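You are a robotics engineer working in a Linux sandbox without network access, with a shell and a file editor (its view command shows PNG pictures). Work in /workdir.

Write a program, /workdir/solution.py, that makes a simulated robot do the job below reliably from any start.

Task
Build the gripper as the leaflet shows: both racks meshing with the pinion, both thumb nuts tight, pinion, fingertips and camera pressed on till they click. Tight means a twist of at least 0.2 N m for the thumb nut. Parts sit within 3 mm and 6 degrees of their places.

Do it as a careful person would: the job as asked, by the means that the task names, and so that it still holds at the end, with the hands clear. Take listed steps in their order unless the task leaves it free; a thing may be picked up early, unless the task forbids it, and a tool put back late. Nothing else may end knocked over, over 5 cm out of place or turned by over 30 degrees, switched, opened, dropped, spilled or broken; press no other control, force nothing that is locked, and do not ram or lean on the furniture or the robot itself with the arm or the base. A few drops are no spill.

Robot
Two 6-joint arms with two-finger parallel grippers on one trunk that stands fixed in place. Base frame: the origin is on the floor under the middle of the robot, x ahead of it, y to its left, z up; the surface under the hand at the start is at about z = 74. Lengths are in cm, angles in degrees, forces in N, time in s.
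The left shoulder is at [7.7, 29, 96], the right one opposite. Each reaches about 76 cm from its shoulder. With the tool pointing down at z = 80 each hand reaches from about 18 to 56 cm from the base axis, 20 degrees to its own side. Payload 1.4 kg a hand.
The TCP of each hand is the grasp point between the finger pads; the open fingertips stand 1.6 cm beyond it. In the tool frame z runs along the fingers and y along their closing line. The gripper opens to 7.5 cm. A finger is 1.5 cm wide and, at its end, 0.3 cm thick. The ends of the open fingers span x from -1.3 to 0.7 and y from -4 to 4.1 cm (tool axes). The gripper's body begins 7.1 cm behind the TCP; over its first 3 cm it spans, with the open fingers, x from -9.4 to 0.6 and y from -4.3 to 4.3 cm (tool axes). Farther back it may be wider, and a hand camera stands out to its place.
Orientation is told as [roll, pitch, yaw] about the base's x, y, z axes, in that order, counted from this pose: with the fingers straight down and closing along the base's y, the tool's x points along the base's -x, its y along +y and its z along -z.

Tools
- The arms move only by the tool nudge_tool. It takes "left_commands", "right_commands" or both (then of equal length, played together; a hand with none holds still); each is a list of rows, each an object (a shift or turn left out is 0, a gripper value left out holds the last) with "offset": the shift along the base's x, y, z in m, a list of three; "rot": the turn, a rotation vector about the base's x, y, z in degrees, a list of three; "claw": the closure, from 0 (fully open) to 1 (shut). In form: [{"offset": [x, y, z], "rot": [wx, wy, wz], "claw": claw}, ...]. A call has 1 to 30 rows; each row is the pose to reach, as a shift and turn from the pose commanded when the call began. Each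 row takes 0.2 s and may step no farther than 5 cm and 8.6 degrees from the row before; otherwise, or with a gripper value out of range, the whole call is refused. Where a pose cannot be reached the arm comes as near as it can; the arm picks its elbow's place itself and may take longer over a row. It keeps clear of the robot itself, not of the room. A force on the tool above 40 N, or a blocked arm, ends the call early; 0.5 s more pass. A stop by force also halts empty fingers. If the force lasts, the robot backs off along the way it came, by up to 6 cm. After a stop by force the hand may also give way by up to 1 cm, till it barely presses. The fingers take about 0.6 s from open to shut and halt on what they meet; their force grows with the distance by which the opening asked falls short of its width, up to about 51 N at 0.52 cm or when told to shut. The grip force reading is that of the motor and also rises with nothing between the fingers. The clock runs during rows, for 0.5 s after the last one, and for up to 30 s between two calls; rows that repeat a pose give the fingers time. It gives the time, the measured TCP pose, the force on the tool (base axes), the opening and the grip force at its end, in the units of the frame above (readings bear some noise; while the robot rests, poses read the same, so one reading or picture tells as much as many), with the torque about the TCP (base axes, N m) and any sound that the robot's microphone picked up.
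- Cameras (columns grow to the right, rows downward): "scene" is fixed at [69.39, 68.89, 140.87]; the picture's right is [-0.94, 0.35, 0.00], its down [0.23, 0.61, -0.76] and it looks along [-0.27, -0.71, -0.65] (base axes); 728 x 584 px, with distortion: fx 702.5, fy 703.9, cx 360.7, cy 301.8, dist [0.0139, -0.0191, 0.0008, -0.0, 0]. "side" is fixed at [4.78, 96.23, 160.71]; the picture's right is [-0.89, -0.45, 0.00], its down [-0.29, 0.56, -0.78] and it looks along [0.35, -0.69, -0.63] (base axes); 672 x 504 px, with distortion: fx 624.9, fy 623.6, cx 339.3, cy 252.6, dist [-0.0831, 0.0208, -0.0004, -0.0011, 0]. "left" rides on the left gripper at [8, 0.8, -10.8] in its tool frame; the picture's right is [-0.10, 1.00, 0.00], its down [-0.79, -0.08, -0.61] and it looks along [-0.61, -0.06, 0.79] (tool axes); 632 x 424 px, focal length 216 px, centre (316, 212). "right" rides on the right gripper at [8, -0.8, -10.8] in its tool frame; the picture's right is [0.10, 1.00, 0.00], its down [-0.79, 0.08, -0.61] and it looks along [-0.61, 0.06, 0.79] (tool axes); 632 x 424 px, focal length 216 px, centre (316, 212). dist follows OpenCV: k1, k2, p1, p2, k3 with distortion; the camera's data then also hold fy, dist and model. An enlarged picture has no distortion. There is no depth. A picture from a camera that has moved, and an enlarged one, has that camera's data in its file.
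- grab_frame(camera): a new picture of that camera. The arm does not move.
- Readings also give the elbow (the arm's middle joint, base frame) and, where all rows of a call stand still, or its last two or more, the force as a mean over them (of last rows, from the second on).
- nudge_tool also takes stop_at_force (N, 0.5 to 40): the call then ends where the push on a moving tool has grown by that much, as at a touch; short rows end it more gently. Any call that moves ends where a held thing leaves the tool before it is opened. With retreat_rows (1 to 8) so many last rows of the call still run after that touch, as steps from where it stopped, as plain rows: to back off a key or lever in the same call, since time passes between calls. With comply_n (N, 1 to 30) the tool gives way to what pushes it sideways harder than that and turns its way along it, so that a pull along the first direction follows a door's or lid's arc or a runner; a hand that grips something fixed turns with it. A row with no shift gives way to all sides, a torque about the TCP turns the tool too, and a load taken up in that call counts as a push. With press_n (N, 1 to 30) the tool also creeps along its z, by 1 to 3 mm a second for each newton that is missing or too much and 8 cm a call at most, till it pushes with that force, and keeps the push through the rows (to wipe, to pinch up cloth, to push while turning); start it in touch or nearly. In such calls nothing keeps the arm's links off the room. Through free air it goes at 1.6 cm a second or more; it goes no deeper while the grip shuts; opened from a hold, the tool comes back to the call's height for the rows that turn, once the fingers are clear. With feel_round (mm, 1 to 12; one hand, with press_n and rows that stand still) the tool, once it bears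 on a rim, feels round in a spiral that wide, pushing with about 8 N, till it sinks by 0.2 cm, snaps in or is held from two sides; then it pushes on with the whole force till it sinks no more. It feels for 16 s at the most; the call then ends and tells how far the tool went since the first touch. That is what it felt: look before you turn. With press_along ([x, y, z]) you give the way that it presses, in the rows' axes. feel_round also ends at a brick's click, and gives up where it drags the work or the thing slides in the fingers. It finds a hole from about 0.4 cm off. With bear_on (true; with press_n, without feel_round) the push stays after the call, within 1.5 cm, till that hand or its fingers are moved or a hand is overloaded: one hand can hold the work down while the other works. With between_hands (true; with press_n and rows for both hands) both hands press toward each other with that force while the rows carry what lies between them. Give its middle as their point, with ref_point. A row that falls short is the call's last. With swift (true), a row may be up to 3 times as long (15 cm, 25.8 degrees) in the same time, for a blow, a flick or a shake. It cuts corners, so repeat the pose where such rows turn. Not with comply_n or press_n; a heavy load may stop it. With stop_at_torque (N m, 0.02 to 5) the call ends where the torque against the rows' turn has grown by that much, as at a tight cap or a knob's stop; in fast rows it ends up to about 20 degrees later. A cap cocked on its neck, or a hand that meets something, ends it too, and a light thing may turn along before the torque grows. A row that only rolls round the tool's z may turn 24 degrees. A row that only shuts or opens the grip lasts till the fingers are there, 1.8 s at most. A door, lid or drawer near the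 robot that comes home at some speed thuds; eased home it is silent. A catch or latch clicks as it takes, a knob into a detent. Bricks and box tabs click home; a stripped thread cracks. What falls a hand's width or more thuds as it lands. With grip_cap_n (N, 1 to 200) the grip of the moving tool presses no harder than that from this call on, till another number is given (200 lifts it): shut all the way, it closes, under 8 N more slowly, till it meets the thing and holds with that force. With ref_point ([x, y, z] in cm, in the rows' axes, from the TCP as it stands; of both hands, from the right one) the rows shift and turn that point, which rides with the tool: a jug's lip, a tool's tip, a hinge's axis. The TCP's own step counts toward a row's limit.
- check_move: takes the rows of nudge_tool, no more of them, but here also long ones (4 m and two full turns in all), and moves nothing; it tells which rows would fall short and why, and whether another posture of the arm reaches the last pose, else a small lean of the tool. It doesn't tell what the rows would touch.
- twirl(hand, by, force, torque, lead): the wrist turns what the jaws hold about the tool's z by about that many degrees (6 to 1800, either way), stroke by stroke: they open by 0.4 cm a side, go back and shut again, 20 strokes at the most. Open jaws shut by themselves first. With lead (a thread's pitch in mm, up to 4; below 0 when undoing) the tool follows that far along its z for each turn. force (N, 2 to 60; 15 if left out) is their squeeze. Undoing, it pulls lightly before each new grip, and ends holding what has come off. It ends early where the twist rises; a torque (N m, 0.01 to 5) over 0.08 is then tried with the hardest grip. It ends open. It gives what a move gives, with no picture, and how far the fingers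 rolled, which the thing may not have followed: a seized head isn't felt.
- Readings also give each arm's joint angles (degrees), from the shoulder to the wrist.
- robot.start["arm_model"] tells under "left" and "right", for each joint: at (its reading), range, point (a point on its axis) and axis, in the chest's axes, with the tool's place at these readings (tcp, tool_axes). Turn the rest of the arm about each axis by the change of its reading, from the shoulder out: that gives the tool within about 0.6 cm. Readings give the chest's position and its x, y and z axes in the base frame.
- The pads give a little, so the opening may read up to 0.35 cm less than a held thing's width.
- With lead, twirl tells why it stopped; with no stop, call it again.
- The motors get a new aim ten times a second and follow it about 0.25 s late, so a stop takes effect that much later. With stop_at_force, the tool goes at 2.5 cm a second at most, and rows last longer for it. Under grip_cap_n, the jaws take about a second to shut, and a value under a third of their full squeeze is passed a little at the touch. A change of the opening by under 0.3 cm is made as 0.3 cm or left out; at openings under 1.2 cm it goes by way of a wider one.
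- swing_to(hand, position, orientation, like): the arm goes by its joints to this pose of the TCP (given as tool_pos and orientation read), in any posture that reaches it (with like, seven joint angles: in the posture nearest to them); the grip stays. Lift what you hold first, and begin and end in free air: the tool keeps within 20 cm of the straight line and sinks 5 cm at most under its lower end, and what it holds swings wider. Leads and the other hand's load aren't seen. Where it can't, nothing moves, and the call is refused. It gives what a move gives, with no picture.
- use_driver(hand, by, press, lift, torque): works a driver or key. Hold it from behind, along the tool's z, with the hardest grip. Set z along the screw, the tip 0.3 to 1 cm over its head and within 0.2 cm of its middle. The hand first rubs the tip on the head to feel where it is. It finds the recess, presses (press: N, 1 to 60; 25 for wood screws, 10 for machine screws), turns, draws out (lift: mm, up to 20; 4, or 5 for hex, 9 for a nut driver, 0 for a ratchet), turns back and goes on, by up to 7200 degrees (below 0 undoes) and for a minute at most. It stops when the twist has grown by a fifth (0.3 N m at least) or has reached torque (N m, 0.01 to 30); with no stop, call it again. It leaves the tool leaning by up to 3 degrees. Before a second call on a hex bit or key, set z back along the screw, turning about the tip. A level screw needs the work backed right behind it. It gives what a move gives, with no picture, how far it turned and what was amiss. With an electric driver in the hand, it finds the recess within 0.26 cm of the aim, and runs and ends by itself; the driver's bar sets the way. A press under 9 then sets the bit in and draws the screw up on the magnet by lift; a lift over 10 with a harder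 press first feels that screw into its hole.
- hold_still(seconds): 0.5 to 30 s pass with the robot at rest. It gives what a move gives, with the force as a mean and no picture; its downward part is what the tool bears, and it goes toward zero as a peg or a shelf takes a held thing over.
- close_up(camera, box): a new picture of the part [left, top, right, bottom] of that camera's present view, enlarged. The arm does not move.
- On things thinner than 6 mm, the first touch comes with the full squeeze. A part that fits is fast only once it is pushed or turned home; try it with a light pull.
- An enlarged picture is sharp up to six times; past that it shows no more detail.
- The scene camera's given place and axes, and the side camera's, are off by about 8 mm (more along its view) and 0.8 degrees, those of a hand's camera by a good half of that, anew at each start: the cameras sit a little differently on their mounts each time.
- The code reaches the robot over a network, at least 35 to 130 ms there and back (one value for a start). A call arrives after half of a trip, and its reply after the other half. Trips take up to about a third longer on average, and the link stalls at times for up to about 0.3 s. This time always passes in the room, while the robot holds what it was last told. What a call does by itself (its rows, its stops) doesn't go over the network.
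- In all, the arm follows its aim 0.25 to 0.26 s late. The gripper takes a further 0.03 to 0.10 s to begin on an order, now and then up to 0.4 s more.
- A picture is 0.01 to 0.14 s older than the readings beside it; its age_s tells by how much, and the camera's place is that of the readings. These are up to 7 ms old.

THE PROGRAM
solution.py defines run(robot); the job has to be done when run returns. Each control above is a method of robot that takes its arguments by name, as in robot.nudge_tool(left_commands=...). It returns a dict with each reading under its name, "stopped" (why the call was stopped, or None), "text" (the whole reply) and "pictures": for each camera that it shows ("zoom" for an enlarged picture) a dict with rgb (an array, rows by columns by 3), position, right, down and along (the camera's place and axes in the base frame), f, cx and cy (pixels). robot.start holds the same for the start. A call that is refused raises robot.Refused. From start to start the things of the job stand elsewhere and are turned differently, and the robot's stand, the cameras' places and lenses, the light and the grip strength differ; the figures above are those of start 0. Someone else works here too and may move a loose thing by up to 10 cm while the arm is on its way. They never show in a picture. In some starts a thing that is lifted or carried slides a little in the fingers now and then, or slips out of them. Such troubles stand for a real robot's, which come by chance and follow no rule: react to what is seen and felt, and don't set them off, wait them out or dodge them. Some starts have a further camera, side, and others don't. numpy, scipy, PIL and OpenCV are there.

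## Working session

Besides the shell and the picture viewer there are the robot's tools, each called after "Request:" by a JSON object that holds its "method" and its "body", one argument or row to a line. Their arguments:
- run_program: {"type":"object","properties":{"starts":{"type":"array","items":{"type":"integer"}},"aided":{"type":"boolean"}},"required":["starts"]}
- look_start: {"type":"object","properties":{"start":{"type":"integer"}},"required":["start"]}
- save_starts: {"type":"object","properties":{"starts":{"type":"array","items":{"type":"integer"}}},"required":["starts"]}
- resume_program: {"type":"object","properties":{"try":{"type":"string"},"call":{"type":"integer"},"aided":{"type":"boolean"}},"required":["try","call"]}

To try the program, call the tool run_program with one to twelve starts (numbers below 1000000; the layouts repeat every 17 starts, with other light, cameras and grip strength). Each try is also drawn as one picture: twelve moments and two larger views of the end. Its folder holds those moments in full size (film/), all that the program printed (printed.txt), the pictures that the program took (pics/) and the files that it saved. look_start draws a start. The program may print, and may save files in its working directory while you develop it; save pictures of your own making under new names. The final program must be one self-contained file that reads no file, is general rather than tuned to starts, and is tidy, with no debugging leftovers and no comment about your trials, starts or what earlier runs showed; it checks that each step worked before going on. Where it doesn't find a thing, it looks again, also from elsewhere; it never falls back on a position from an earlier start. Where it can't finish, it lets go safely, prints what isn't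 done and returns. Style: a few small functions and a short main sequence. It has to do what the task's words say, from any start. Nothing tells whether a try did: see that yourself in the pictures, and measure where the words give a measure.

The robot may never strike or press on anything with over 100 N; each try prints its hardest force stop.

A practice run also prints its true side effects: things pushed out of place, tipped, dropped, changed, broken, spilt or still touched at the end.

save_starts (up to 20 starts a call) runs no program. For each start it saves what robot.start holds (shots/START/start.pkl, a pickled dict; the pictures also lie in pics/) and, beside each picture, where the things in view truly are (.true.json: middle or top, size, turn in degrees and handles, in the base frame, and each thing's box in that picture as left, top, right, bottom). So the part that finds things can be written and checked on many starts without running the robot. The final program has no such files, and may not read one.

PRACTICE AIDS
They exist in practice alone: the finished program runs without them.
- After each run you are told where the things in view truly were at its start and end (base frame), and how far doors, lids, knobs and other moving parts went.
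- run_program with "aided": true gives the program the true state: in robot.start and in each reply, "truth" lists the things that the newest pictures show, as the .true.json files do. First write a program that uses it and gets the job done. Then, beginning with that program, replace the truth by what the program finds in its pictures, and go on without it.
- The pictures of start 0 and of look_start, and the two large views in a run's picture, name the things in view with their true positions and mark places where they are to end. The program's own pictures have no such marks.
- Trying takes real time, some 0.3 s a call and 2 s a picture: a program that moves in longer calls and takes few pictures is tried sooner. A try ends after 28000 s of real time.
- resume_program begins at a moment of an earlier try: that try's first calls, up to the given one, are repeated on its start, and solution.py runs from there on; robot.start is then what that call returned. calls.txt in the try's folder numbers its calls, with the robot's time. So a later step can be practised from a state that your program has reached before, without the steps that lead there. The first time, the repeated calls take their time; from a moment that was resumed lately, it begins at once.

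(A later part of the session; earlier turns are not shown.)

```bash
cd /workdir && cat src/c_arm.py src/d_world.py
```

```text
# ---------------------------------------------------------------- the arms

JOINTS = [0, 1, 3, 4, 5, 6]
DOWN = spin(180, Y)
FRICTION = np.array([0.3, 1.2, 0.7, 0.6, 0.72, 0.65]) * DEG
LEAST_STEP = np.array([0.25, 0.65, 0.35, 0.45, 0.22, 0.3]) * DEG
KICK, KICK_YIELD = np.array([0.5, 2.8, 1.2, 1.05, 0.7, 0.7]) * DEG, np.array([0.35, 0.5, 0.35, 0.4, 0.33, 0.33])
STIFFNESS = np.array([80, 80, 80, 40, 10, 10]) * 100.0
LOWEST = np.array([-90, -90, 25, -90, 15, -180]) * DEG
OPEN = 7.5


def tool_pose(at, yaw=0, lean=0):
    """Fingers down at this point; the hand then leans toward its camera's side by `lean` degrees."""
    return pose(at) @ spin(yaw) @ spin(-lean, Y) @ DOWN


@cache
def hand_points(gap):
    """Points on the hand, its camera and its wrist in the tool frame, and the room that each needs."""
    points = []
    for z in (1.55, 1.0, 0.4, -0.3, -1.2, -2.2, -3.2, -4.3, -5.6, -7.1):
        back = np.interp(z, (-5.6, -4.3, -1.2, 1.55), (-9.4, -4.33, -2.57, -0.6))
        thick = np.interp(z, (-5.6, -4.3, -1.2, 1.55), (2.6, 2.0, 0.76, 0.28))
        for x, k in product(np.linspace(back, 0.66, int((0.66 - back) / (0.75 - 0.1 * z)) + 2), (1, -1)):
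            points += [(x, k * (gap / 2 + t), z) for t in (0, thick)]
    points += product(np.linspace(-9.4, 0.6, 8), np.linspace(-4.6, 4.6, 7), (-7.1, -10))
    points += [(-4.4 + x, y, z) for z in range(-9, -25, -2) for x, y in ring(3.1 if z > -16 else 4.8, 12)]
    down, along = np.array([-0.79, 0, -0.61]), np.array([-0.61, 0, 0.79])
    points += [[8, y, -10.8] + a * down + b * along for y, a, b in product((-2, -0.7, 0.7, 2), (-1.2, 0, 1.2), (0, -2.3))]
    points += [(x, 0, -12) for x in range(1, 8)]
    points = np.array(points)
    return points, np.clip(0.07 * (1.55 - points[:, 2]), 0, 0.6)


def off_board(points):
    """How far these points are from the board that carries the arms."""
    outside = np.stack([points[..., 0] - 14.3, np.abs(points[..., 2] - 82.5) - 2.5])
    return np.linalg.norm(outside.clip(0), axis=0) + outside.max(0).clip(max=0)


def kept_off(T, gap):
    """The tool pose, shifted as little as keeps the robot from stopping the hand at its own board."""
    for _ in range(4):
        points = apply(T, hand_points(gap)[0])
        nearest = points[off_board(points).argmin()]
        if off_board(nearest) > 2.35:
            break
        T = pose((2.4 - off_board(nearest)) * unit(off_board(nearest + 0.01 * np.eye(3)) - off_board(nearest))) @ T
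    return T


class Arm:
    """One arm with its hand and camera. Joint angles are the motors' readings; poses are true ones."""

    def __init__(self, robot, side):
        self.robot, self.side = robot, side
        model, chest = robot.start["arm_model"][side], np.round(robot.start["chest position"], 1)
        self.home, self.limits = np.radians(model["at"])[JOINTS], np.radians(model["range"])[JOINTS]
        self.pivots, self.axes = np.array(model["point"])[JOINTS] + chest, unit(np.array(model["axis"])[JOINTS])
        self.home_tool = pose(model["tcp"] + chest, Rotation.from_matrix(np.array(model["tool_axes"]).T).as_matrix())
        self.bias, self.sounds, self.held, self.adrift = np.zeros(6), "", None, False
        self.read(robot.start)
        self.lens = Picture(robot.start["pictures"][side])
        self.mount = inv(self.chain(self.q)[0]) @ self.lens.camera
        self.aim, self.opening = self.chain(self.q)[0], OPEN

    def chain(self, q):
        """The tool's pose, its Jacobian and the joints' places for these angles of the links."""
        T, axes, pivots = np.eye(4), [], []
        for axis, pivot, angle in zip(self.axes, self.pivots, q - self.home):
            axes.append(T[:3, :3] @ axis)
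            pivots.append(apply(T, pivot))
            R = cv2.Rodrigues(axis * angle)[0]
            T = T @ pose(pivot - R @ pivot, R)
        T = T @ self.home_tool
        return T, np.c_[np.cross(axes, T[:3, 3] - pivots), axes].T, np.array(pivots)

    def tool(self, q=None):
        return self.chain((self.q if q is None else q) + self.bias)[0]

    def jacobian(self, q=None):
        return self.chain((self.q if q is None else q) + self.bias)[1]

    def angles(self, T):
        """Joint angles for a stack of tool poses, in closed form; nan where the arm is too short."""
        (a0, n, _, _, a4, a5), (p0, p1, p2, p3, p4, p5) = self.axes, self.pivots
        wrist0 = p4 + a4 * ((p5 - p4) @ a4)
        R = T[..., :3, :3] @ self.home_tool[:3, :3].T
        wrist = R @ (wrist0 - self.home_tool[:3, 3]) + T[..., :3, 3]
        d0 = angle_about(a0, wrist0 - p0, wrist - p0)
        roll_axis = turned(a0, -d0, R @ a5)
        yaw_axis = unit(np.cross(n, roll_axis)) * np.sign(np.cross(n, a5) @ a4)
        pitch = angle_about(n, a4, yaw_axis)
        d4 = angle_about(a4, a5, turned(n, -pitch, roll_axis))
        d5 = -angle_about(a5, a4, (turned(a0, d0, yaw_axis)[..., None, :] @ R)[..., 0, :])
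        reach = p0 + turned(a0, -d0, wrist - p0) - turned(n, pitch, wrist0 - p3) - p1
        upper, fore = p2 - p1, p3 - p2
        cosine = ((reach ** 2).sum(-1) - upper @ upper - fore @ fore) / 2 / np.sqrt((upper @ upper) * (fore @ fore))
        d2 = np.arccos(np.where(np.abs(cosine) < 1, cosine, np.nan)) - angle_about(n, upper, fore)
        d1 = angle_about(n, upper + turned(n, d2, fore), reach)
        q = self.home + np.stack([d0, d1, d2, pitch - d1 - d2, d4, d5], -1) - self.bias
        return (q + np.pi) % (2 * np.pi) - np.pi

    def room(self, q):
        """The least angle that the joints have left before their ends, in degrees."""
        low = np.maximum(self.limits[:, 0], LOWEST)
        return np.nan_to_num(np.minimum(q - low, self.limits[:, 1] - q).min(-1) / DEG, nan=-99)

    def solve(self, T):
        q = self.angles(T)
        if self.room(q) < -3:
            raise Trouble(f"the {self.side} arm cannot reach")
        F, J, _ = self.chain(q + self.bias)
        return (q + np.linalg.solve(J, error(F, T))).clip(*(self.limits + [0.3 * DEG, -0.3 * DEG]).T)

    def lifted(self, q, height):
        """A posture near q with the tool at least this high, as far as the arm's length allows."""
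        goal, weights = self.tool(q), np.array([1, 1, 3, 6, 6, 6])
        if goal[2, 3] > height - 0.1:
            return q
        goal[2, 3] = height
        for _ in range(6):
            T, J, _ = self.chain(q + self.bias)
            q = q + np.linalg.lstsq(np.vstack([J * weights[:, None], 6 * np.eye(6)]),
                                    np.r_[error(T, goal) * weights, np.zeros(6)], rcond=None)[0]
            q = q.clip(np.maximum(self.limits[:, 0] + DEG, LOWEST), self.limits[:, 1] - DEG)
        return q

    def above(self, T, height):
        """The pose this high over T, or as near to that as the arm's length allows."""
        return self.tool(self.lifted(self.solve(T), T[2, 3] + height))

    def lookout(self, T, point):
        """How far outward the tool has to go from T for its camera to see the point past the robot's board."""
        ray = (T @ self.mount)[:3, 3] - point
        share = np.clip((85 - point[2]) / max(ray[2], 1), 0.1, 1)
        return max(17.8 - point[0] - share * ray[0], 0) / share

    def read(self, reply):
        """Takes the readings over; the tool's pose makes the coarsely given joint angles finer."""
        q = np.radians(reply[self.side + "_joint angles"])[JOINTS]
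        turn = Rotation.from_euler("xyz", reply[self.side + "_orientation"], degrees=True).as_matrix()
        self.reading = pose(reply[self.side + "_tool_pos"], turn) @ DOWN
        F, J, _ = self.chain(q)
        weights = np.array([0.1, 0.1, 0.1, 1, 1, 1])
        self.q = q + np.linalg.lstsq(np.vstack([J * weights[:, None], np.eye(6)]),
                                     np.r_[error(F, self.reading) * weights, np.zeros(6)], rcond=None)[0]
        self.gap, self.reply = reply[self.side + "_finger_gap"], reply
        self.sounds += str(reply.get("heard", ""))

    def rows(self, path, pace=1.0):
        """The motors' aims along a path of joint angles, with as many in between as the step limits ask."""
        aims, last = [], self.aim
        for q in path:
            step = error(last, kept_off(self.chain(q)[0], max(self.gap, self.opening)))
            n = int(max(np.linalg.norm(step[:3]) / 4.5, np.linalg.norm(step[3:]) / (8 * DEG)) / pace) + 1
            aims += [pose(last[:3, 3] + step[:3] * k / n, pose(turn=step[3:] * k / n)[:3, :3] @ last[:3, :3])
                     for k in range(1, n + 1)]
            last = aims[-1]
        return aims

    def commands(self, aims):
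        steps = [error(self.aim, aim) for aim in aims]
        return {self.side + "_commands": [dict(offset=(s[:3] / 100).tolist(), rot=(s[3:] / DEG).tolist(),
                                               claw=float(np.clip(1 - self.opening / OPEN, 0, 1))) for s in steps]}

    def play(self, path, pace=1.0, **options):
        aims = self.rows(path, pace)
        for k in range(0, len(aims), 30):
            reply = self.robot.nudge_tool(**self.commands(aims[k:k + 30]), **options)
            self.aim = aims[k:k + 30][-1]
            self.read(reply)
            if reply["stopped"] or "out of reach" in reply["text"]:
                self.anchor()
                raise Trouble(f"the {self.side} arm was stopped: {reply['stopped'] or 'out of reach'}")

    def rest(self):
        """Takes the strain off the joints."""
        self.play([self.q])

    def swing(self, aim, q):
        """Lets the robot find its own way to this aim of the motors, in a posture like q."""
        angles = Rotation.from_matrix((aim @ DOWN)[:3, :3]).as_euler("xyz", degrees=True)
        try:
            self.read(self.robot.swing_to(hand=self.side, position=aim[:3, 3].tolist(), orientation=angles.tolist(),
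                                          like=np.insert(q / DEG, 2, 0).tolist()))
            self.aim, self.adrift = aim, False
        except self.robot.Refused:
            self.aim, self.adrift = self.reading, True

    def anchor(self):
        """Makes the motors' aim known again, in free air."""
        self.swing(kept_off(self.reading, self.gap), self.q)

    def open_to(self, gap, **options):
        self.opening = min(gap, OPEN)
        self.play([self.q] * 2, **options)

    def follow(self, path, pace=1.0, **options):
        """Goes along a path of joint angles, leading each joint by the lag that its friction causes."""
        path = np.array([self.q, *path])
        moves = np.diff(path, axis=0)
        total = np.abs(moves).sum(0)
        lead = FRICTION * np.clip(moves / (np.abs(moves).max(0) * 0.15 + 1e-9), -1, 1) * np.clip(total / (0.3 * DEG), 0, 1)
        self.play([path[0] + lead[0], *(path[1:] + lead), path[-1] + lead[-1], path[-1]], pace, **options)

    def round_about(self, start, point, degrees, step, sink=0.0):
        """The joints' path that turns the hand from pose `start` about the upright line through a point."""
        return [self.solve(pose(point - sink * s * Z) @ spin(degrees * s) @ pose(-point) @ start)
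                for s in np.linspace(0, 1, int(abs(degrees) / step) + 2)]

    def line(self, T, step=1.5):
        """Moves the tool straight to T."""
        start = self.tool()
        way = error(start, T)
        n = int(max(np.linalg.norm(way[:3]) / step, np.linalg.norm(way[3:]) / (6 * DEG))) + 1
        self.follow([self.solve(pose(start[:3, 3] + way[:3] * k / n, pose(turn=way[3:] * k / n)[:3, :3] @ start[:3, :3]))
                     for k in range(1, n + 1)])

    def rise(self, height):
        """Lifts the tool straight up, as far as the arm's length allows."""
        self.follow([self.lifted(self.q, self.tool()[2, 3] + up) for up in np.linspace(0, height, int(height / 1.2) + 2)[1:]])

    def settle(self, T, tolerance=(0.15, 0.15, 0.12)):
        """Works off what friction has left of the way to T, with the outer joints alone as it gets less."""
        for tries in range(5):
            miss = error(self.tool(), T)
            if np.all(np.abs(miss[:3]) < tolerance) and np.linalg.norm(miss[3:]) < 1.5 * DEG:
                return
            weights = np.array([1, 1, 1, 8, 8, 8])
            J, free = self.jacobian() * weights[:, None], np.ones(6, bool)
            while free.any():
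                step = np.zeros(6)
                step[free] = np.linalg.lstsq(J[:, free], miss * weights, rcond=None)[0]
                share = np.where(free, np.abs(step) / LEAST_STEP, 9)
                if share.min() > 0.75:
                    break
                free[share.argmin()] = False
            step = np.sign(step) * np.maximum(np.abs(step), LEAST_STEP) * free
            self.play([self.q + step + np.sign(step) * FRICTION] * 3 + [self.q + step])

    def pulse(self, step):
        """Turns joints by less than their friction lets them follow, with one short kick."""
        kick = np.sign(step) * (KICK + np.abs(step) / KICK_YIELD)
        self.play([self.q + np.where(np.abs(step) > 0.03 * DEG, kick, 0), self.q + step])

    def miss(self, part, target, lever):
        """The joints' step that brings the held part to the target, by the shoulder (joint 1) and the wrist.

        Also gives how far beside it and how tilted the part would end by the shoulder's share alone;
        its turn about the upright counts with this lever.
        """
        at = self.tool() @ part
        J = self.jacobian()
        J[:3] += np.cross(J[3:].T, at[:3, 3] - self.tool()[:3, 3]).T
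        rows, joints = ([0, 1, 2, 5], [1, 3, 4, 5]) if lever else ([0, 1, 2], [1, 3, 4])
        step, way = np.zeros(6), error(at, target)
        if not lever:
            way[3:] = np.cross(at[:3, 2], target[:3, 2])
        step[joints] = np.linalg.solve(J[np.ix_(rows, joints)], way[rows])
        way -= J[:, 1] * step[1]
        return step, max(np.hypot(*way[:2]), abs(way[5]) * lever), np.hypot(*way[3:5])

    def trim(self, part, target, lever):
        """Sets the wrist so that the shoulder alone will bring the held part to the target."""
        for tries in range(10):
            step, beside, _ = self.miss(part, target, lever)
            if beside < 0.03 + 0.004 * tries:
                break
            step[1] = 0
            self.pulse(step.clip(-0.8 * DEG, 0.8 * DEG))
        return tries

    def dip(self, depth):
        """Lowers the tool (or raises it) with the shoulder alone, so that the other joints stay stuck."""
        step = np.eye(6)[1] * -depth / self.jacobian()[2, 1]
        lead = np.sign(step) * FRICTION * 1.15
        self.play([self.q + lead + step * s for s in (0, 0.4, 0.7, 1, 1)] + [self.q + step])

    def load(self, q, point, force, moving=(0, 1, 0.5, 0, 0, 0)):
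        """By how much the motors have to lead the joints to put this force on a point, if these joints are to move."""
        T, J, _ = self.chain(q + self.bias)
        lead = (J[:3].T + np.cross(J[3:].T, point - T[:3, 3])) @ force / STIFFNESS
        return lead + FRICTION * np.clip(3 * lead / FRICTION, -1, 1) * moving

    def press(self, point, force, shove):
        """Shoves a point of the hand sideways with one force, and then presses it down with the other."""
        aside, down = self.load(self.q, point, shove, (0, 0, 0, 1, 1, 0)), self.load(self.q, point, -force * Z)
        with suppress(Trouble):
            self.play([self.q + aside * s for s in (0.4, 0.7, 1, 1) if shove.any()]
                      + [self.q + aside + down * s for s in (0.2, 0.4, 0.6, 0.8, 1, 1, 1)])
        log("press", force, shove.round(1), self.reply[self.side + "_wrist_force"], self.sounds)
        self.rest()

    def look(self, points=None, margin=0.5):
        """A picture of the hand camera: the whole view, or enlarged round these points."""
        self.lens.camera = self.tool() @ self.mount
        if points is None:
            data = self.robot.grab_frame(camera=self.side)["pictures"][self.side]
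        else:
            uv, size = self.lens.pixels(points), self.lens.size
            depth = max(apply(inv(self.lens.camera), points)[:, 2].mean(), 5)
            half = size / 2 * np.clip(((np.ptp(uv, axis=0) + 2 * margin * self.lens.f / depth) / size).max(), 1 / 6, 0.99)
            middle = ((uv.min(0) + uv.max(0)) / 2).clip(half, size - half)
            box = np.r_[middle - half, middle + half].round().astype(int).tolist()
            data = self.robot.close_up(camera=self.side, box=box)["pictures"]["zoom"]
        picture = Picture(data, self.lens.camera)
        picture.blockers = [(jaws_shape(self.gap), self.tool(), 0.04)]
        return picture

    def find_mount(self):
        """Finds from its view of the open fingers how the camera sits on the hand."""
        picture = self.look(apply(self.tool(), np.array([[0, -5.5, 1.5], [0, 5.5, 1.5], [0, -5.5, -3.5], [0, 5.5, -3.5]])), 1)
        picture.blockers, jaws = [], [(jaws_shape(self.gap), np.eye(4))]
        T = picture.slide(jaws, self.tool(), 1.3)[0]
        T, score = fit([picture], jaws, T, [0.5] * 3 + [0.007] * 3, 16, prior=self.tool())
        if score > 0.5:
            self.mount = inv(T) @ picture.camera
        return score > 0.5
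# ---------------------------------------------------------------- what stands on the table

CELL = 0.5
GRID = np.stack(np.meshgrid(np.arange(0, 100, CELL), np.arange(-80, 80, CELL), [TABLE], indexing="ij"), -1)[:, :, 0]
POSTS = np.array([[-7, 0, 12], [6, 30, 8], [6, -30, 8]])  # the robot's mast and its arms' bases: x, y and radius


def leeway(arm, q, points):
    """How far these points of the hand keep from where the robot, going by its motors, would stop the arm."""
    points = apply(arm.chain(q)[0], points)
    return min(off_board(points).min() - 2.1, (cdist(points[:, :2], POSTS[:, :2]) - POSTS[:, 2]).min())


def bulk(arm, q):
    """Points that stand for the hand and the arm, each with how thick it is there."""
    T, _, joints = arm.chain(q + arm.bias)
    hand, limbs = apply(T, hand_points(arm.gap)[0][::4]), np.linspace(joints[1:3], joints[2:4], 7).reshape(-1, 3)
    return np.vstack([hand, limbs]), np.r_[np.full(len(hand), 0.5), np.full(len(limbs), 4.5)]


def apart(one, other):
    return (cdist(one[0], other[0]) - one[1][:, None] - other[1]).min()


class Thing:
    """A part or a stand with its pose; a held part has its pose in the tool frame, and the width that is held."""

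    def __init__(self, name, T, shape=None, width=None):
        self.name, self.T, self.shape, self.width = name, T, shape or SHAPES[name], width

    @property
    def middle(self):
        return apply(self.T, self.shape.middle)

    @property
    def top(self):
        return apply(self.T, self.shape.vertices)[:, 2].max()


class Table:
    """The loose parts, the body with the parts built in so far, and whatever else is in the way."""

    def __init__(self, arms):
        self.arms, self.loose, self.stands, self.tours = arms, [], [], 0
        self.lost, self.trying, self.shunned = None, None, []  # a lost part's last place; (arm, tool pose) tried and failed
        self.body, self.built, self.helper = None, [("body", np.eye(4))], None
        self.free_twists = [0.12]  # what the wrist reads while a nut turns freely
        self.mat, self.heights = np.ones(GRID.shape[:2], np.uint8), np.zeros(GRID.shape[:2])

    def things(self, but=None):
        built = [Thing(name, self.body @ at) for name, at in self.built] if self.body is not None else []
        return [thing for thing in self.loose + self.stands + built if thing is not but]

    def add(self, thing):
        thing.T = raised(thing.T, max(TABLE - apply(thing.T, thing.shape.vertices)[:, 2].min(), 0))
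        self.loose.append(thing)
        if thing.name in STANDS and thing.T[2, 2] > 0.9 and thing.T[2, 3] > TABLE + 0.7:
            self.stands.append(Thing("stand", thing.T, STANDS[thing.name][1]))

    def blockers(self, point, but=None):
        """The things that may hide something near the point."""
        return [(thing.shape, thing.T, 0.1) for thing in self.things(but)
                if np.linalg.norm(thing.middle - point) < 16 and thing not in self.stands]

    def assembly(self):
        return [(SHAPES[name], at) for name, at in self.built]

    def seat(self):
        """Where the next part of the leaflet goes, in the base frame."""
        name, parent, at = STEPS[len(self.built) - 1]
        if name == "rack":
            at = at @ pose(PITCH_RADIUS * rotvec(self.built[2][1])[2] * X)
        return self.body @ self.built[parent][1] @ at

    def mate(self):
        """Which of the built-in parts the next one has to suit."""
        name, parent, _ = STEPS[len(self.built) - 1]
        return 2 if name == "rack" else parent

    def cell(self, points):
        index = np.round((points[..., :2] - GRID[0, 0, :2]) / CELL).astype(int).clip(0, np.array(self.mat.shape) - 1)
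        return index[..., 0], index[..., 1]

    def votes(self, pictures, things=()):
        """For each cell, the share of the pictures that show neither the mat there nor one of these things."""
        seen, taken = 0.05, 0.0
        for picture in pictures:
            known = picture.silhouette([*picture.blockers, *((thing.shape, thing.T) for thing in things)])
            clear = 1 - cv2.dilate(known, np.ones((9, 9)))
            weight = (np.linalg.norm(GRID - picture.camera[:3, 3], axis=-1) / 35).clip(1) ** -4
            seen += weight * picture.on_grid(clear, GRID + 0.8 * Z)
            taken += weight * picture.on_grid(clear & cv2.dilate(1 - picture.mat(), np.ones((3, 3))), GRID + 0.8 * Z)
        return taken / seen, seen > 0.1

    def chart(self, pictures):
        """Maps the mat; what stands beyond it, like the leaflet, is taken to rise steeply from its edge."""
        share, seen = self.votes(pictures)
        near, sure = (cv2.morphologyEx(((share > least) | ~seen).astype(np.uint8), cv2.MORPH_OPEN, np.ones((21, 21)))
                      for least in (0.25, 0.5))
        self.mat = 1 - cv2.dilate(near, np.ones((5, 5)))
        self.heights = (2.5 * CELL * cv2.distanceTransform(sure, cv2.DIST_L2, 3)).clip(0, 25) * (GRID[..., 0] > 48)

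    def clearance(self, points, room, things):
        """How much more than the room they need the points keep from the table and from these things."""
        least = (points[:, 2] - room - TABLE - self.heights[self.cell(points)]).min() + 0.1
        for thing in things:
            near = np.linalg.norm(points - thing.middle, axis=1) < thing.shape.radius + 3
            if near.any():
                least = min(least, (thing.shape.distance(apply(inv(thing.T), points[near])) - room[near]).min())
        return least

    def other(self, arm):
        return self.arms[arm is self.arms[0]]

    def route(self, arm, T):
        """The joints' path to pose T, in an arc just high enough to clear everything; and its room to spare."""
        points, room = hand_points(max(arm.gap, arm.opening))
        if arm.held:
            load = apply(arm.held.T, arm.held.shape.cloud())
            points, room = np.vstack([points, load]), np.r_[room, np.zeros(len(load))]
        things, goal, other, ways = self.things(), arm.solve(T), bulk(self.other(arm), self.other(arm).q), []

        def spare(q):
            return np.array([self.clearance(apply(arm.tool(q), points), room, things) - 2.2,
                             leeway(arm, q, points) - 1.5, apart(bulk(arm, q), other) - 4.5])
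        first, last = ((spare(q) - 0.3).clip(max=0) for q in (arm.q, goal))
        excused = first, np.minimum(first, last) * [0, 1, 1], last
        for height in min(arm.tool()[2, 3], T[2, 3]) + np.array([0, 2, 4, 7, 10, 14, 18, 22]):
            corners = [arm.q, arm.lifted(arm.q, height), arm.lifted(goal, height), goal]
            path = [(a + (b - a) * s, less) for a, b, less in zip(corners, corners[1:], excused) if np.any(a != b)
                    for s in np.linspace(0, 1, int((np.abs(b - a) * [1.5, 1.5, 1, 1, 1, 0.6]).max() / (4.5 * DEG)) + 2)[1:]]
            ways.append(([q for q, _ in path] or [goal], min(((spare(q) - less).min() for q, less in path), default=1)))
            if ways[-1][1] > 0:
                break
        return max(ways, key=lambda way: way[1])

    def travel(self, arm, T):
        path, spare = self.route(arm, T)
        log("travel", arm.side, spare) if spare <= 0 else None  # dev
        arm.follow(path)
        if arm.adrift:
            arm.anchor()

    def make_way(self, worker=None):
        """Sends every arm but the worker to its own side, clear of the work."""
        order, self.helper = sorted(self.arms, key=lambda arm: arm is not self.helper), None
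        for arm in order:
            side = 1 if arm.side == "left" else -1
            away = tool_pose([20, side * 54, TABLE + 24], side * 60, 10)
            if arm is not worker and np.linalg.norm(arm.tool()[:3, 3] - away[:3, 3]) > 8:
                try:
                    self.travel(arm, away)
                except Trouble:
                    if arm.tool()[2, 3] < TABLE + 18 or arm.held:
                        raise
                    arm.swing(arm.chain(arm.solve(away))[0], arm.solve(away))
```

```bash
cd /workdir && cat src/e_find.py
```

```text
# ---------------------------------------------------------------- finding things

LAID_OUT = dict(tip=spin(90, Y), camera=spin(90, X))
OVERVIEWS = dict(left=[(29, 22, -12), (44, 22, 12), (44, 46, 12), (29, 46, -12)],
                 right=[(29, -2, -12), (44, -2, 12), (44, -26, 12), (29, -26, -12)])


def locate(table, arm, thing, slide):
    """Measures where a loose part lies, within `slide` of where it is thought to be, along the table or across the view."""
    shapes, blockers = alone(thing.name), table.blockers(thing.middle)
    turn = 1e-3 if TURNS.get(thing.name) == 24 and thing.T[2, 2] > 0.9 else 0.1
    picture, found = arm.look(apply(thing.T, thing.shape.vertices), 0.5 + slide), []
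    ray = unit(thing.middle - picture.camera[:3, 3])
    for depth, along_table in ((0, True), (0, False), (-0.7, False), (0.7, False)):
        start = picture.slide(shapes, pose(depth * ray) @ thing.T, slide, blockers, along_table)[0]
        T, score = fit([picture], shapes, start, [0.4, 0.4, 0.15, 0.006, 0.006, turn], 12, blockers, axes=np.eye(4))
        found.append((picture.evidence(thing.shape, T, blockers) * (1 + 0.15 * along_table), score, T))
    evidence, score, T = max(found, key=lambda guess: guess[0])
    log("pick", score, evidence, error(thing.T, T))
    if score < (0.35 if evidence > 1.1 * thing.shape.radius else 0.45):
        raise Trouble(f"the {thing.name} is not where it was")
    thing.T = T


def calibration_views(table, arm, point, count):
    """Arm postures, as unlike each other as can be, from which the camera sees the point well."""
    random, found, (points, room) = np.random.default_rng(0), [], hand_points(OPEN)
    for _ in range(2500):
        at = [*point[:2], TABLE] + random.uniform([-22, -18, 14], [6, 18, 22])
        T = tool_pose(at, random.uniform(-130, 130), random.uniform(-25, 35))
        seen = apply(inv(T @ arm.mount), point)
        if abs(seen[0]) < 0.6 * seen[2] and -0.55 * seen[2] < seen[1] < -0.05 * seen[2] and np.linalg.norm(seen) < 38:
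            q = arm.angles(T)
            if arm.room(q) > 10 and 45 * DEG < q[2] < 130 * DEG and leeway(arm, q, points) > 3 and table.clearance(apply(T, points), room, []) > 7:
                found.append(q)
    chosen = sorted(found, key=lambda q: np.abs(q - arm.q).sum())[:1]
    while 0 < len(chosen) < count:
        chosen.append(max(found, key=lambda q: np.linalg.norm((chosen - q) * [2, 2, 2, 1.5, 1.5, 0.7], axis=1).min()))
    return chosen[:1] + sorted(chosen[1:], key=lambda q: q[5])


def adjust(arms, sightings, mark):
    """Fits the joints' offsets and the mark's place to sightings: (arm, angles, the mark's pose in the camera)."""
    def placed(x):
        return pose([*x[12:14], 0]) @ mark @ spin(x[14])

    def misfit(x):
        bias, place = dict(zip(arms, x[:12].reshape(2, 6))), placed(x)
        misses = [change(place, arm.chain(q + bias[arm])[0] @ arm.mount @ seen) / np.repeat([0.12, 0.3 * DEG], 3)
                  for arm, q, seen in sightings]
        return np.concatenate([*misses, x[:12] / (2 * DEG), x[12:] / 10])
    x = least_squares(misfit, np.r_[arms[0].bias, arms[1].bias, 0, 0, 0], loss="soft_l1", x_scale="jac").x
    arms[0].bias, arms[1].bias = x[:6], x[6:12]
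    return placed(x)


def calibrate(table, cover):
    """Finds each arm's joint offsets by looking at the cover plate from several postures."""
    sightings = []
    for arm in table.arms[::-1]:
        table.make_way(arm)
        seen = 0
        for q in calibration_views(table, arm, cover.middle, 8):
            table.travel(arm, arm.tool(q))
            slide = 4 if seen < 3 else 1.5
            picture = arm.look(apply(cover.T, cover.shape.vertices), 0.5 + slide)
            T = picture.slide(alone("cover"), cover.T, slide, level_=True)[0]
            T, score = fit([picture], alone("cover"), T, [2, 2, 2, 0.06, 0.06, 0.1], 24, axes=np.eye(4))
            log("calibrate", arm.side, score, error(cover.T, T))
            if score > 0.5:
                seen += 1
                sightings.append((arm, arm.q, inv(arm.lens.camera) @ T))
                cover.T = adjust(table.arms, sightings, cover.T)
        if seen < 3:
            raise Trouble(f"the {arm.side} hand's camera does not make out the cover plate")


def spot_cover(pictures):
    """The cover plate, as the best match among the orange patches that have the mat round them."""
    found = []
    for picture in pictures:
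        against_red, against_blue = picture.hues()
        orange = ((against_red < -0.35) & (against_blue > 0.1)).astype(np.uint8)
        for outline in cv2.findContours(orange, cv2.RETR_EXTERNAL, cv2.CHAIN_APPROX_SIMPLE)[0]:
            flat = picture.on_plane(outline[:, 0], TABLE + 2)[:, :2].astype(np.float32)
            if 50 < cv2.contourArea(flat) < 130:
                found += recognise(picture, np.array([*cv2.minAreaRect(flat)[0], TABLE]), ["cover"], [], loose=1.5)[:1]
    if not found:
        raise Trouble("the cover plate is not to be seen")
    return max(found, key=lambda guess: guess[0])[1]


def same_way(name, A, B, within=0.2):
    """Whether a part looks about the same in these two orientations."""
    return np.abs(A[:3, :3] @ twins(name)[:, :3, :3] - B[:3, :3]).max((1, 2)).min() < within


@cache
def sides(name):
    """The orientations in which a part can rest on the table, the upright one first."""
    shape, found = SHAPES[name], [np.eye(4)]
    centre = np.average([solid.mean(0) for solid in shape.solids], 0, [ConvexHull(solid).volume for solid in shape.solids])
    planes = ConvexHull(shape.vertices).equations
    for down, offset in zip(planes[:, :3], planes[:, 3]):
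        foot = centre - down * (centre @ down + offset)
        others = planes[planes[:, :3] @ down < 0.999]
        stable = (others[:, :3] @ foot + others[:, 3]).max() < -0.02
        known = any((twins(name)[:, :3, :3] @ -side[2, :3] @ down).max() > 0.97 for side in found)
        if stable and not known and not (name in ("spacer", "bearing") and down[2] > 0.9):
            found.append(pose(turn=Rotation.align_vectors([-Z], [down])[0].as_matrix()))
    return found


@cache
def orientations(name, fallen):
    found = []
    for side, yaw in product(sides(name) if fallen else [LAID_OUT.get(name, np.eye(4))], range(0, 360, 15)):
        if not any(same_way(name, spin(yaw) @ side, other, 0.1) for other in found):
            found.append(spin(yaw) @ side)
    return found


def recognise(picture, point, names, blockers, fallen=False, loose=0.4):
    """Tries these parts on what stands out from the mat near the point; gives (evidence, thing), the best first."""
    scale = 4 if picture.f > 400 else 2
    standing = cv2.resize(1 - 2 * picture.mat().astype(np.float32), picture.size // scale, interpolation=cv2.INTER_AREA)
    standing *= 1 - picture.silhouette([*picture.blockers, *blockers], scale)
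    rough, found = [], []
    for name in names:
        ways = [(R, *STANDS[name]) for R in orientations(name, False) if name in STANDS]
        ways += [(R, 0) for R in orientations(name, fallen) if fallen or not ways]
        for R, height, *stand in ways:
            shapes = [SHAPES[name], *stand]
            rough.append((*picture.cut_out(shapes, raised(laid(name, R, point[:2]), height), standing, 3), name, shapes))
    rough.sort(key=lambda guess: -guess[1])
    for k, (T, match, name, shapes) in enumerate(rough):
        if match > 0.5 * rough[0][1] and sum(guess[2] == name for guess in rough[:k]) < (14 if name == "tip" else 6) * (1 + 2 * fallen):
            middle, tilt = apply(T, shapes[0].middle), 0.1 if fallen else 0.05 * loose
            starts = [pose(middle) @ spin(turn) @ pose(-middle) @ T for turn in ((-5, 0, 5) if shapes[0].radius > 3 else (0,))]
            T = max((picture.slide(alone(name), start, 1.2, blockers, True) for start in starts), key=lambda slid: slid[1])[0]
            T, score = fit([picture], alone(name), T, [0.5, 0.5, loose, tilt, tilt, 0.2], 12, blockers, axes=np.eye(4))
            if score > 0.3:
                match = max(picture.cut_out(shapes, T, standing, 0)[1], 0)
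                found.append((picture.evidence(shapes[0], T, blockers) * match, Thing(name, T)))
    return sorted(found, key=lambda guess: -guess[0])


def viewpoint(table, point, used):
    """An arm and a pose for a close look at the point, from another side than along the used rays."""
    options, (points, room) = [], hand_points(OPEN)
    views = list(product(range(-150, 151, 25), (28, 40, 52), (12, 25), (28, 35, 44)))
    rays = np.array([apply(spin(yaw) @ spin(-tilt, Y), -Z) for yaw, tilt, _, _ in views])
    tools = np.array([tool_pose(point - ray * distance, yaw, tilt - off) @ pose([-8, 0, 10.8])
                      for ray, (yaw, tilt, off, distance) in zip(rays, views)])
    for arm in table.arms:
        q = arm.angles(tools)
        cost = [distance / 12 + abs(tilt - 40) / 30 for _, tilt, _, distance in views] + 0.3 * np.abs(q - arm.q).sum(1)
        cost += sum(6 * (rays @ ray - 0.4).clip(0) for ray in used)
        usable = (arm.room(q) > 6) & (q[:, 2] < 135 * DEG) & (tools[:, 2, 3] > TABLE + 12)
        options += [(cost[k], arm, tools[k], rays[k]) for k in np.flatnonzero(usable)]
    for _, arm, T, ray in sorted(options, key=lambda option: option[0]):
        sight = point - ray * np.arange(3, 20.0)[:, None]
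        if (leeway(arm, arm.angles(T), points) > 2 and table.clearance(apply(T, points), room, table.things()) > 3
                and table.clearance(sight, np.zeros(len(sight)), table.things()) > 0.7 and off_board(sight).min() > 2.8):
            return arm, T, ray
    return None, None, None


def identify(table, point, size, names, fallen=False):
    """Looks at what stands near the point, from further sides while in doubt; gives the part or None."""
    rays, tally = [], []
    for look in range(3):
        arm, T, ray = viewpoint(table, point, rays)
        if arm is None:
            break
        rays.append(ray)
        table.make_way(arm)
        table.travel(arm, T)
        picture = arm.look(point + size * np.array([X, -X, Y, -Y, 0.8 * Z]), 1.5)
        found = recognise(picture, point, names, table.blockers(point), fallen)
        log("identify", point.round(1), size, [(thing.name, round(float(evidence), 1)) for evidence, thing in found[:2]])
        found = [(evidence, thing) for evidence, thing in found if evidence > 1.15 * thing.shape.radius
                 and all(other.shape.distance(apply(inv(other.T), thing.middle)) > 0.3 for other in table.loose)]
        if not found:
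            if look:
                break
            continue
        point, counted = found[0][1].middle, []
        for evidence, thing in found:
            if np.linalg.norm(thing.middle - point) < 1.5:
                entry = next((e for e in tally if e[1].name == thing.name and same_way(thing.name, e[1].T, thing.T)), None)
                if entry is None:
                    tally.append(entry := [0, thing])
                if not any(entry is other for other in counted):
                    entry[:] = entry[0] + evidence, thing
                    counted.append(entry)
        tally.sort(key=lambda entry: -entry[0])
        if tally[0][0] - (tally[1][0] if tally[1:] else 0) > 1.5:
            break
    return tally[0][1] if tally else None


def unknown_spots(table, pictures, least):
    """Where on the mat at least this share of the pictures shows something unknown: the middles and sizes."""
    share = table.votes(pictures, table.things())[0] * table.mat * (GRID[..., 0] < 73) * (np.abs(GRID[..., 1]) < 68)
    count, labels = cv2.connectedComponents((share > least).astype(np.uint8))
    spots = []
    for patch in (GRID[labels == k] + 0.8 * Z for k in range(1, count)):
        patch = patch[np.linalg.norm(patch - patch[(cdist(patch, patch) < 4).sum(1).argmax()], axis=1) < 8.5]
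        if len(patch) > 2:
            spots.append((patch.mean(0), np.linalg.norm(patch - patch.mean(0), axis=1).max() + 1.5))
    return spots


def missing(table):
    wanted = Counter(["body"] * (table.body is None) + [step[0] for step in STEPS[len(table.built) - 1:]])
    return list(wanted - Counter(thing.name for thing in table.loose))


def explore(table, pictures, near=None):
    """Identifies the unknown spots of these pictures, until no part is missing or no spot is left.

    With `near`, the spots closest to that point come first, and a part may lie on any side.
    """
    tried, here, shares, fallen = [], pictures[-1].camera[:3, 3], [0.68, 0.45, 0.28], near is not None

    def turn(spot):
        return np.linalg.norm(spot[0] - near) if fallen else np.linalg.norm((spot[0] - here) * [0.5, 1, 0]) + 2 * spot[0][1]
    while missing(table) and shares and len(tried) < (8 if fallen else 40):
        spots = [(point, size) for point, size in unknown_spots(table, pictures, shares[0])
                 if all(np.linalg.norm(point - other) > 1.5 for other in tried)]
        if not spots:
            shares.pop(0)
            continue
        here, size = min(spots, key=turn)
        thing = identify(table, here, min(size, 9), missing(table) if fallen else list(SHAPES), fallen)
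        if thing is None or np.linalg.norm(thing.middle - here) < 1.5 + thing.shape.radius / 2:
            tried.append(here)
        if thing:
            table.add(thing)


def overview(table):
    """Whole pictures of the table from above, each with the arm and its joint angles; each tour looks from elsewhere."""
    views, yaw = [], (0, 15, -15)[table.tours % 3]
    table.tours += 1
    for arm in table.arms:
        table.make_way(arm)
        for x, y, lean in OVERVIEWS[arm.side]:
            table.travel(arm, tool_pose([x, y, TABLE + 20], yaw, lean))
            views.append((arm, arm.q, arm.look()))
    return views


def survey(table):
    """Calibrates the arms and finds all parts."""
    table.loose, table.stands = [], []
    if not all(arm.find_mount() or arm.find_mount() for arm in table.arms):
        raise Trouble("a hand's camera does not make out the fingers")
    views = overview(table)
    pictures = [picture for _, _, picture in views]
    table.chart(pictures)
    cover = spot_cover(pictures)
    cover.T = raised(level(cover.T), TABLE + STANDS["cover"][0] - cover.T[2, 3])
    calibrate(table, cover)
    table.add(cover)
    for arm, q, picture in views:
        picture.camera, picture.blockers = arm.tool(q) @ arm.mount, [(jaws_shape(OPEN), arm.tool(q), 0.04)]
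    table.chart(pictures)
    explore(table, pictures)


def search(table, afresh):
    """Looks for the missing parts: from two sides round the place where one got lost, then all over the table."""
    near, pictures, rays = np.array([38, 0, TABLE]) if table.lost is None else np.r_[table.lost[:2], TABLE + 1], [], []
    for _ in range(2 if missing(table) and not afresh else 0):
        arm, T, ray = viewpoint(table, near, rays)
        if arm:
            table.make_way(arm)
            table.travel(arm, T)
            pictures.append(arm.look())
            rays.append(ray)
    if pictures:
        explore(table, pictures, near)
    if missing(table):
        explore(table, [picture for _, _, picture in overview(table)], near)


# ---------------------------------------------------------------- watching the work

# How far a built-in part may shift and turn in its seat.
PLAY = dict(servo=[0.04, 0.04, 0.01, 0.003, 0.003, 0.01], pinion=[0.04, 0.04, 0.01, 0.003, 0.003, 0.06],
            rack=[0.15, 0.03, 0.01, 0.005, 0.002, 0.005], finger=[0.1, 0.05, 0.01, 0.006, 0.006, 0.03])


def holding(arm):
    return arm.held is not None and -0.5 < arm.gap - arm.held.width < 0.3


def carried(arm):
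    return [(arm.held.shape, arm.tool() @ arm.held.T, 0.08)] if arm.held else []


def check_hold(arm, others=(), blockers=()):
    """Measures how the held part sits in the fingers, where it may have slid; other pictures tell its depth."""
    held, shapes, tool = arm.held, alone(arm.held.name), arm.tool()
    if not holding(arm):
        raise Trouble(f"the {held.name} is not in the hand")
    pictures = [arm.look(apply(tool @ held.T, held.shape.vertices), 0.8), *others]
    ray = unit((tool @ held.T - pictures[0].camera)[:3, 3])

    def best(starts, spread):
        found = [fit(pictures, shapes, start, spread, 12, blockers, axes=tool) for start in starts]
        return max(((sum(picture.evidence(held.shape, T, blockers) for picture in pictures), score, T) for T, score in found),
                   key=lambda guess: guess[0])
    depths = (0, -0.22, 0.22) if others else (0,)
    evidence, score, T = best([pose(ray * depth) @ tool @ held.T for depth in depths], [0.15] * 3 + [0.03] * 3)
    first = score  # dev
    if score < 0.5:
        slid = best([pictures[0].slide(shapes, tool @ pose(Z) @ spin(turn, Y) @ pose(-Z) @ held.T, 1.3, blockers)[0]
                     for turn in (0, -8, 8, -16, 16, -28, 28)], [0.3, 0.15, 0.3, 0.03, 0.1, 0.03])
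        score, T = slid[1:] if slid[0] > 1.15 * max(evidence, 0) else (score, T)
    log("held", len(others), first, score, error(held.T, inv(tool) @ T), "gap", arm.gap - held.width)
    if score < 0.3:
        raise Trouble(f"the {held.name} sits askew in the hand")
    held.T = inv(tool) @ T


def refit(table, pictures, k, spread=None, blockers=()):
    """Fits the k-th built-in part alone; gives its pose on the body, and a score."""
    name, at = table.built[k]
    others = [(shape, table.body @ T, 0.0) for i, (shape, T) in enumerate(table.assembly()) if i != k]
    T, score = fit(pictures, alone(name), table.body @ at, spread or PLAY[name], 12 if spread else 8, [*others, *blockers])
    log("refit", name, len(pictures), score, change(table.body @ at, T))
    return (inv(table.body) @ T if score > 0.35 else at), score


def find_body(table, arm, slide=0.0, guesses=()):
    """Measures where the assembly stands, near its last pose or one of the guesses; gives the picture."""
    shapes, starts, blockers = table.assembly(), [table.body, *guesses], carried(arm)
    corners = np.vstack([apply(at, shape.vertices) for shape, at in shapes])
    close = arm.look(np.vstack([apply(T, corners) for T in starts]), 0.5 + slide)

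    def best(picture, starts):
        return max((fit([picture], shapes, T, [0.5, 0.5, 0.25, 0.009, 0.009, 0.06], 16, blockers, raised(level(T), TABLE - T[2, 3]))
                    for T in starts), key=lambda found: found[1])
    T, score = best(close, [close.slide(shapes, T, slide, blockers, level_=True)[0] if slide else T for T in starts])
    if score < 0.45:
        starts = [table.body @ spin(yaw) for yaw in (-5, 0, 5)]
        starts += [close.slide(shapes, T, 1.5, blockers, level_=True)[0] for T in starts]
        T, score = max((T, score), best(close, starts), key=lambda found: found[1])
    log("body", score, error(table.body, T))
    if score < 0.4:
        whole = arm.look()
        slid = [whole.slide(shapes, table.body @ spin(yaw), 12, blockers, level_=True) for yaw in range(-84, 85, 6)]
        elsewhere, better = best(whole, [T for T, _ in sorted(slid, key=lambda guess: -guess[1])[:6]])
        log("body again", better, error(table.body, elsewhere))
        moved = better > max(score + 0.1, 0.4) and np.abs(apply(elsewhere, corners) - apply(T, corners)).max() > 0.7
        table.body = elsewhere if moved else table.body
        if moved or score < 0.27:
            raise Trouble("the body is not where it was")
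    table.body = T
    return close


@cache
def side_views():
    """Tool poses that look at the origin from low down, in rows of the same direction, and their distances."""
    ways = list(product((0, -30, 30), (8, 24), (26, 33, 41)))
    tools = [[tool_pose(apply(spin(yaw) @ spin(-tilt, Y), distance * Z), yaw + pan, tilt - off) @ pose([-8, 0, 10.8])
              for pan, off, distance in ways] for yaw, tilt in product(range(0, 360, 15), (50, 60, 70))]
    return np.array(tools), np.array(ways)[:, 2]


def post_helper(table, arm, height):
    """Brings the other hand to where it best sees the depth of the held part, this high over its seat."""
    helper, held, T = table.other(arm), arm.held, raised(table.seat(), height)
    tool, middle, (points, room) = T @ inv(held.T), apply(T, held.shape.middle), hand_points(OPEN)
    ray, lens, mate = unit(middle - (tool @ arm.mount)[:3, 3]), helper.lens, table.mate()
    blockers = [(jaws_shape(held.width), tool, 0.05), (held.shape, T, -0.03)] + [b[:2] + (-0.03,) for b in table.blockers(middle)]
    tools = pose(middle) @ side_views()[0]
    q = helper.angles(tools)
    cost = np.where((helper.room(q) > 5) & (q[..., 2] < 140 * DEG), 2 * np.log(side_views()[1]) + 0.1 * np.abs(q - helper.q).sum(-1), np.inf)
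    for k in np.flatnonzero(np.isfinite(cost).any(1)):
        lens.camera = tools[k, 0] @ helper.mount
        seen, uv, normals = lens.edges(held.shape, T, blockers, 2)
        cost[k] -= np.log(1 + (((lens.pixels(seen + ray) - uv) * normals).sum(1) ** 2).sum())
        cost[k] -= 0.5 * np.log(5 + len(lens.edges(SHAPES[table.built[mate][0]], table.body @ table.built[mate][1], blockers, 2)[0]))
    worker = [bulk(arm, arm.q), bulk(arm, arm.solve(raised(tool, -height)))]
    for index in zip(*np.unravel_index(np.argsort(cost, None)[:np.isfinite(cost).sum()], cost.shape)):
        if (leeway(helper, q[index], points) > 2 and min(apart(bulk(helper, q[index]), other) for other in worker) > 8.5
                and table.clearance(apply(tools[index], points), room, table.things()) > 2.5 and table.route(helper, tools[index])[1] > 0):
            log("helper", index[0] // 3 * 15, (50, 60, 70)[index[0] % 3], index[1], cost[index], cost.min())
            table.helper = helper
            return table.travel(helper, tools[index])
    log("helper none")


def side_picture(table, arm):
    """The helper's picture of the work as a list, with its camera placed by the assembly; empty if that fails."""
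    if table.helper is None:
        return []
    shapes, blockers = table.assembly(), carried(arm)
    placed = [(shape, table.body @ at, 0) for shape, at in shapes] + blockers
    picture = table.helper.look(np.vstack([apply(T, shape.vertices) for shape, T, _ in placed]), 0.8)
    picture.blockers += [(jaws_shape(arm.gap), arm.tool(), 0.1)] + [(thing.shape, thing.T, 0.2) for thing in table.loose
                                                                    if np.linalg.norm(thing.middle - table.body[:3, 3]) < 20]
    T, score = fit([picture], shapes, picture.slide(shapes, table.body, 1.0, blockers)[0], [0.3] * 3 + [0.01] * 3, 12, blockers)
    log("side", score, error(table.body, T))
    picture.camera = table.body @ inv(T) @ picture.camera
    return [picture] if score > 0.4 else []


def sight(table, arm, slide=0.0):
    """Measures the assembly, the held part and the part that it has to suit; gives how far it is off its seat."""
    pictures = [find_body(table, arm, slide), *side_picture(table, arm)]
    check_hold(arm, pictures[1:], [(shape, table.body @ at, 0.0) for shape, at in table.assembly()])
    k = table.mate()
    if table.built[k][0] in PLAY:
        table.built[k] = table.built[k][0], refit(table, pictures, k, None, carried(arm))[0]
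    return error(table.seat(), arm.tool() @ arm.held.T)
```

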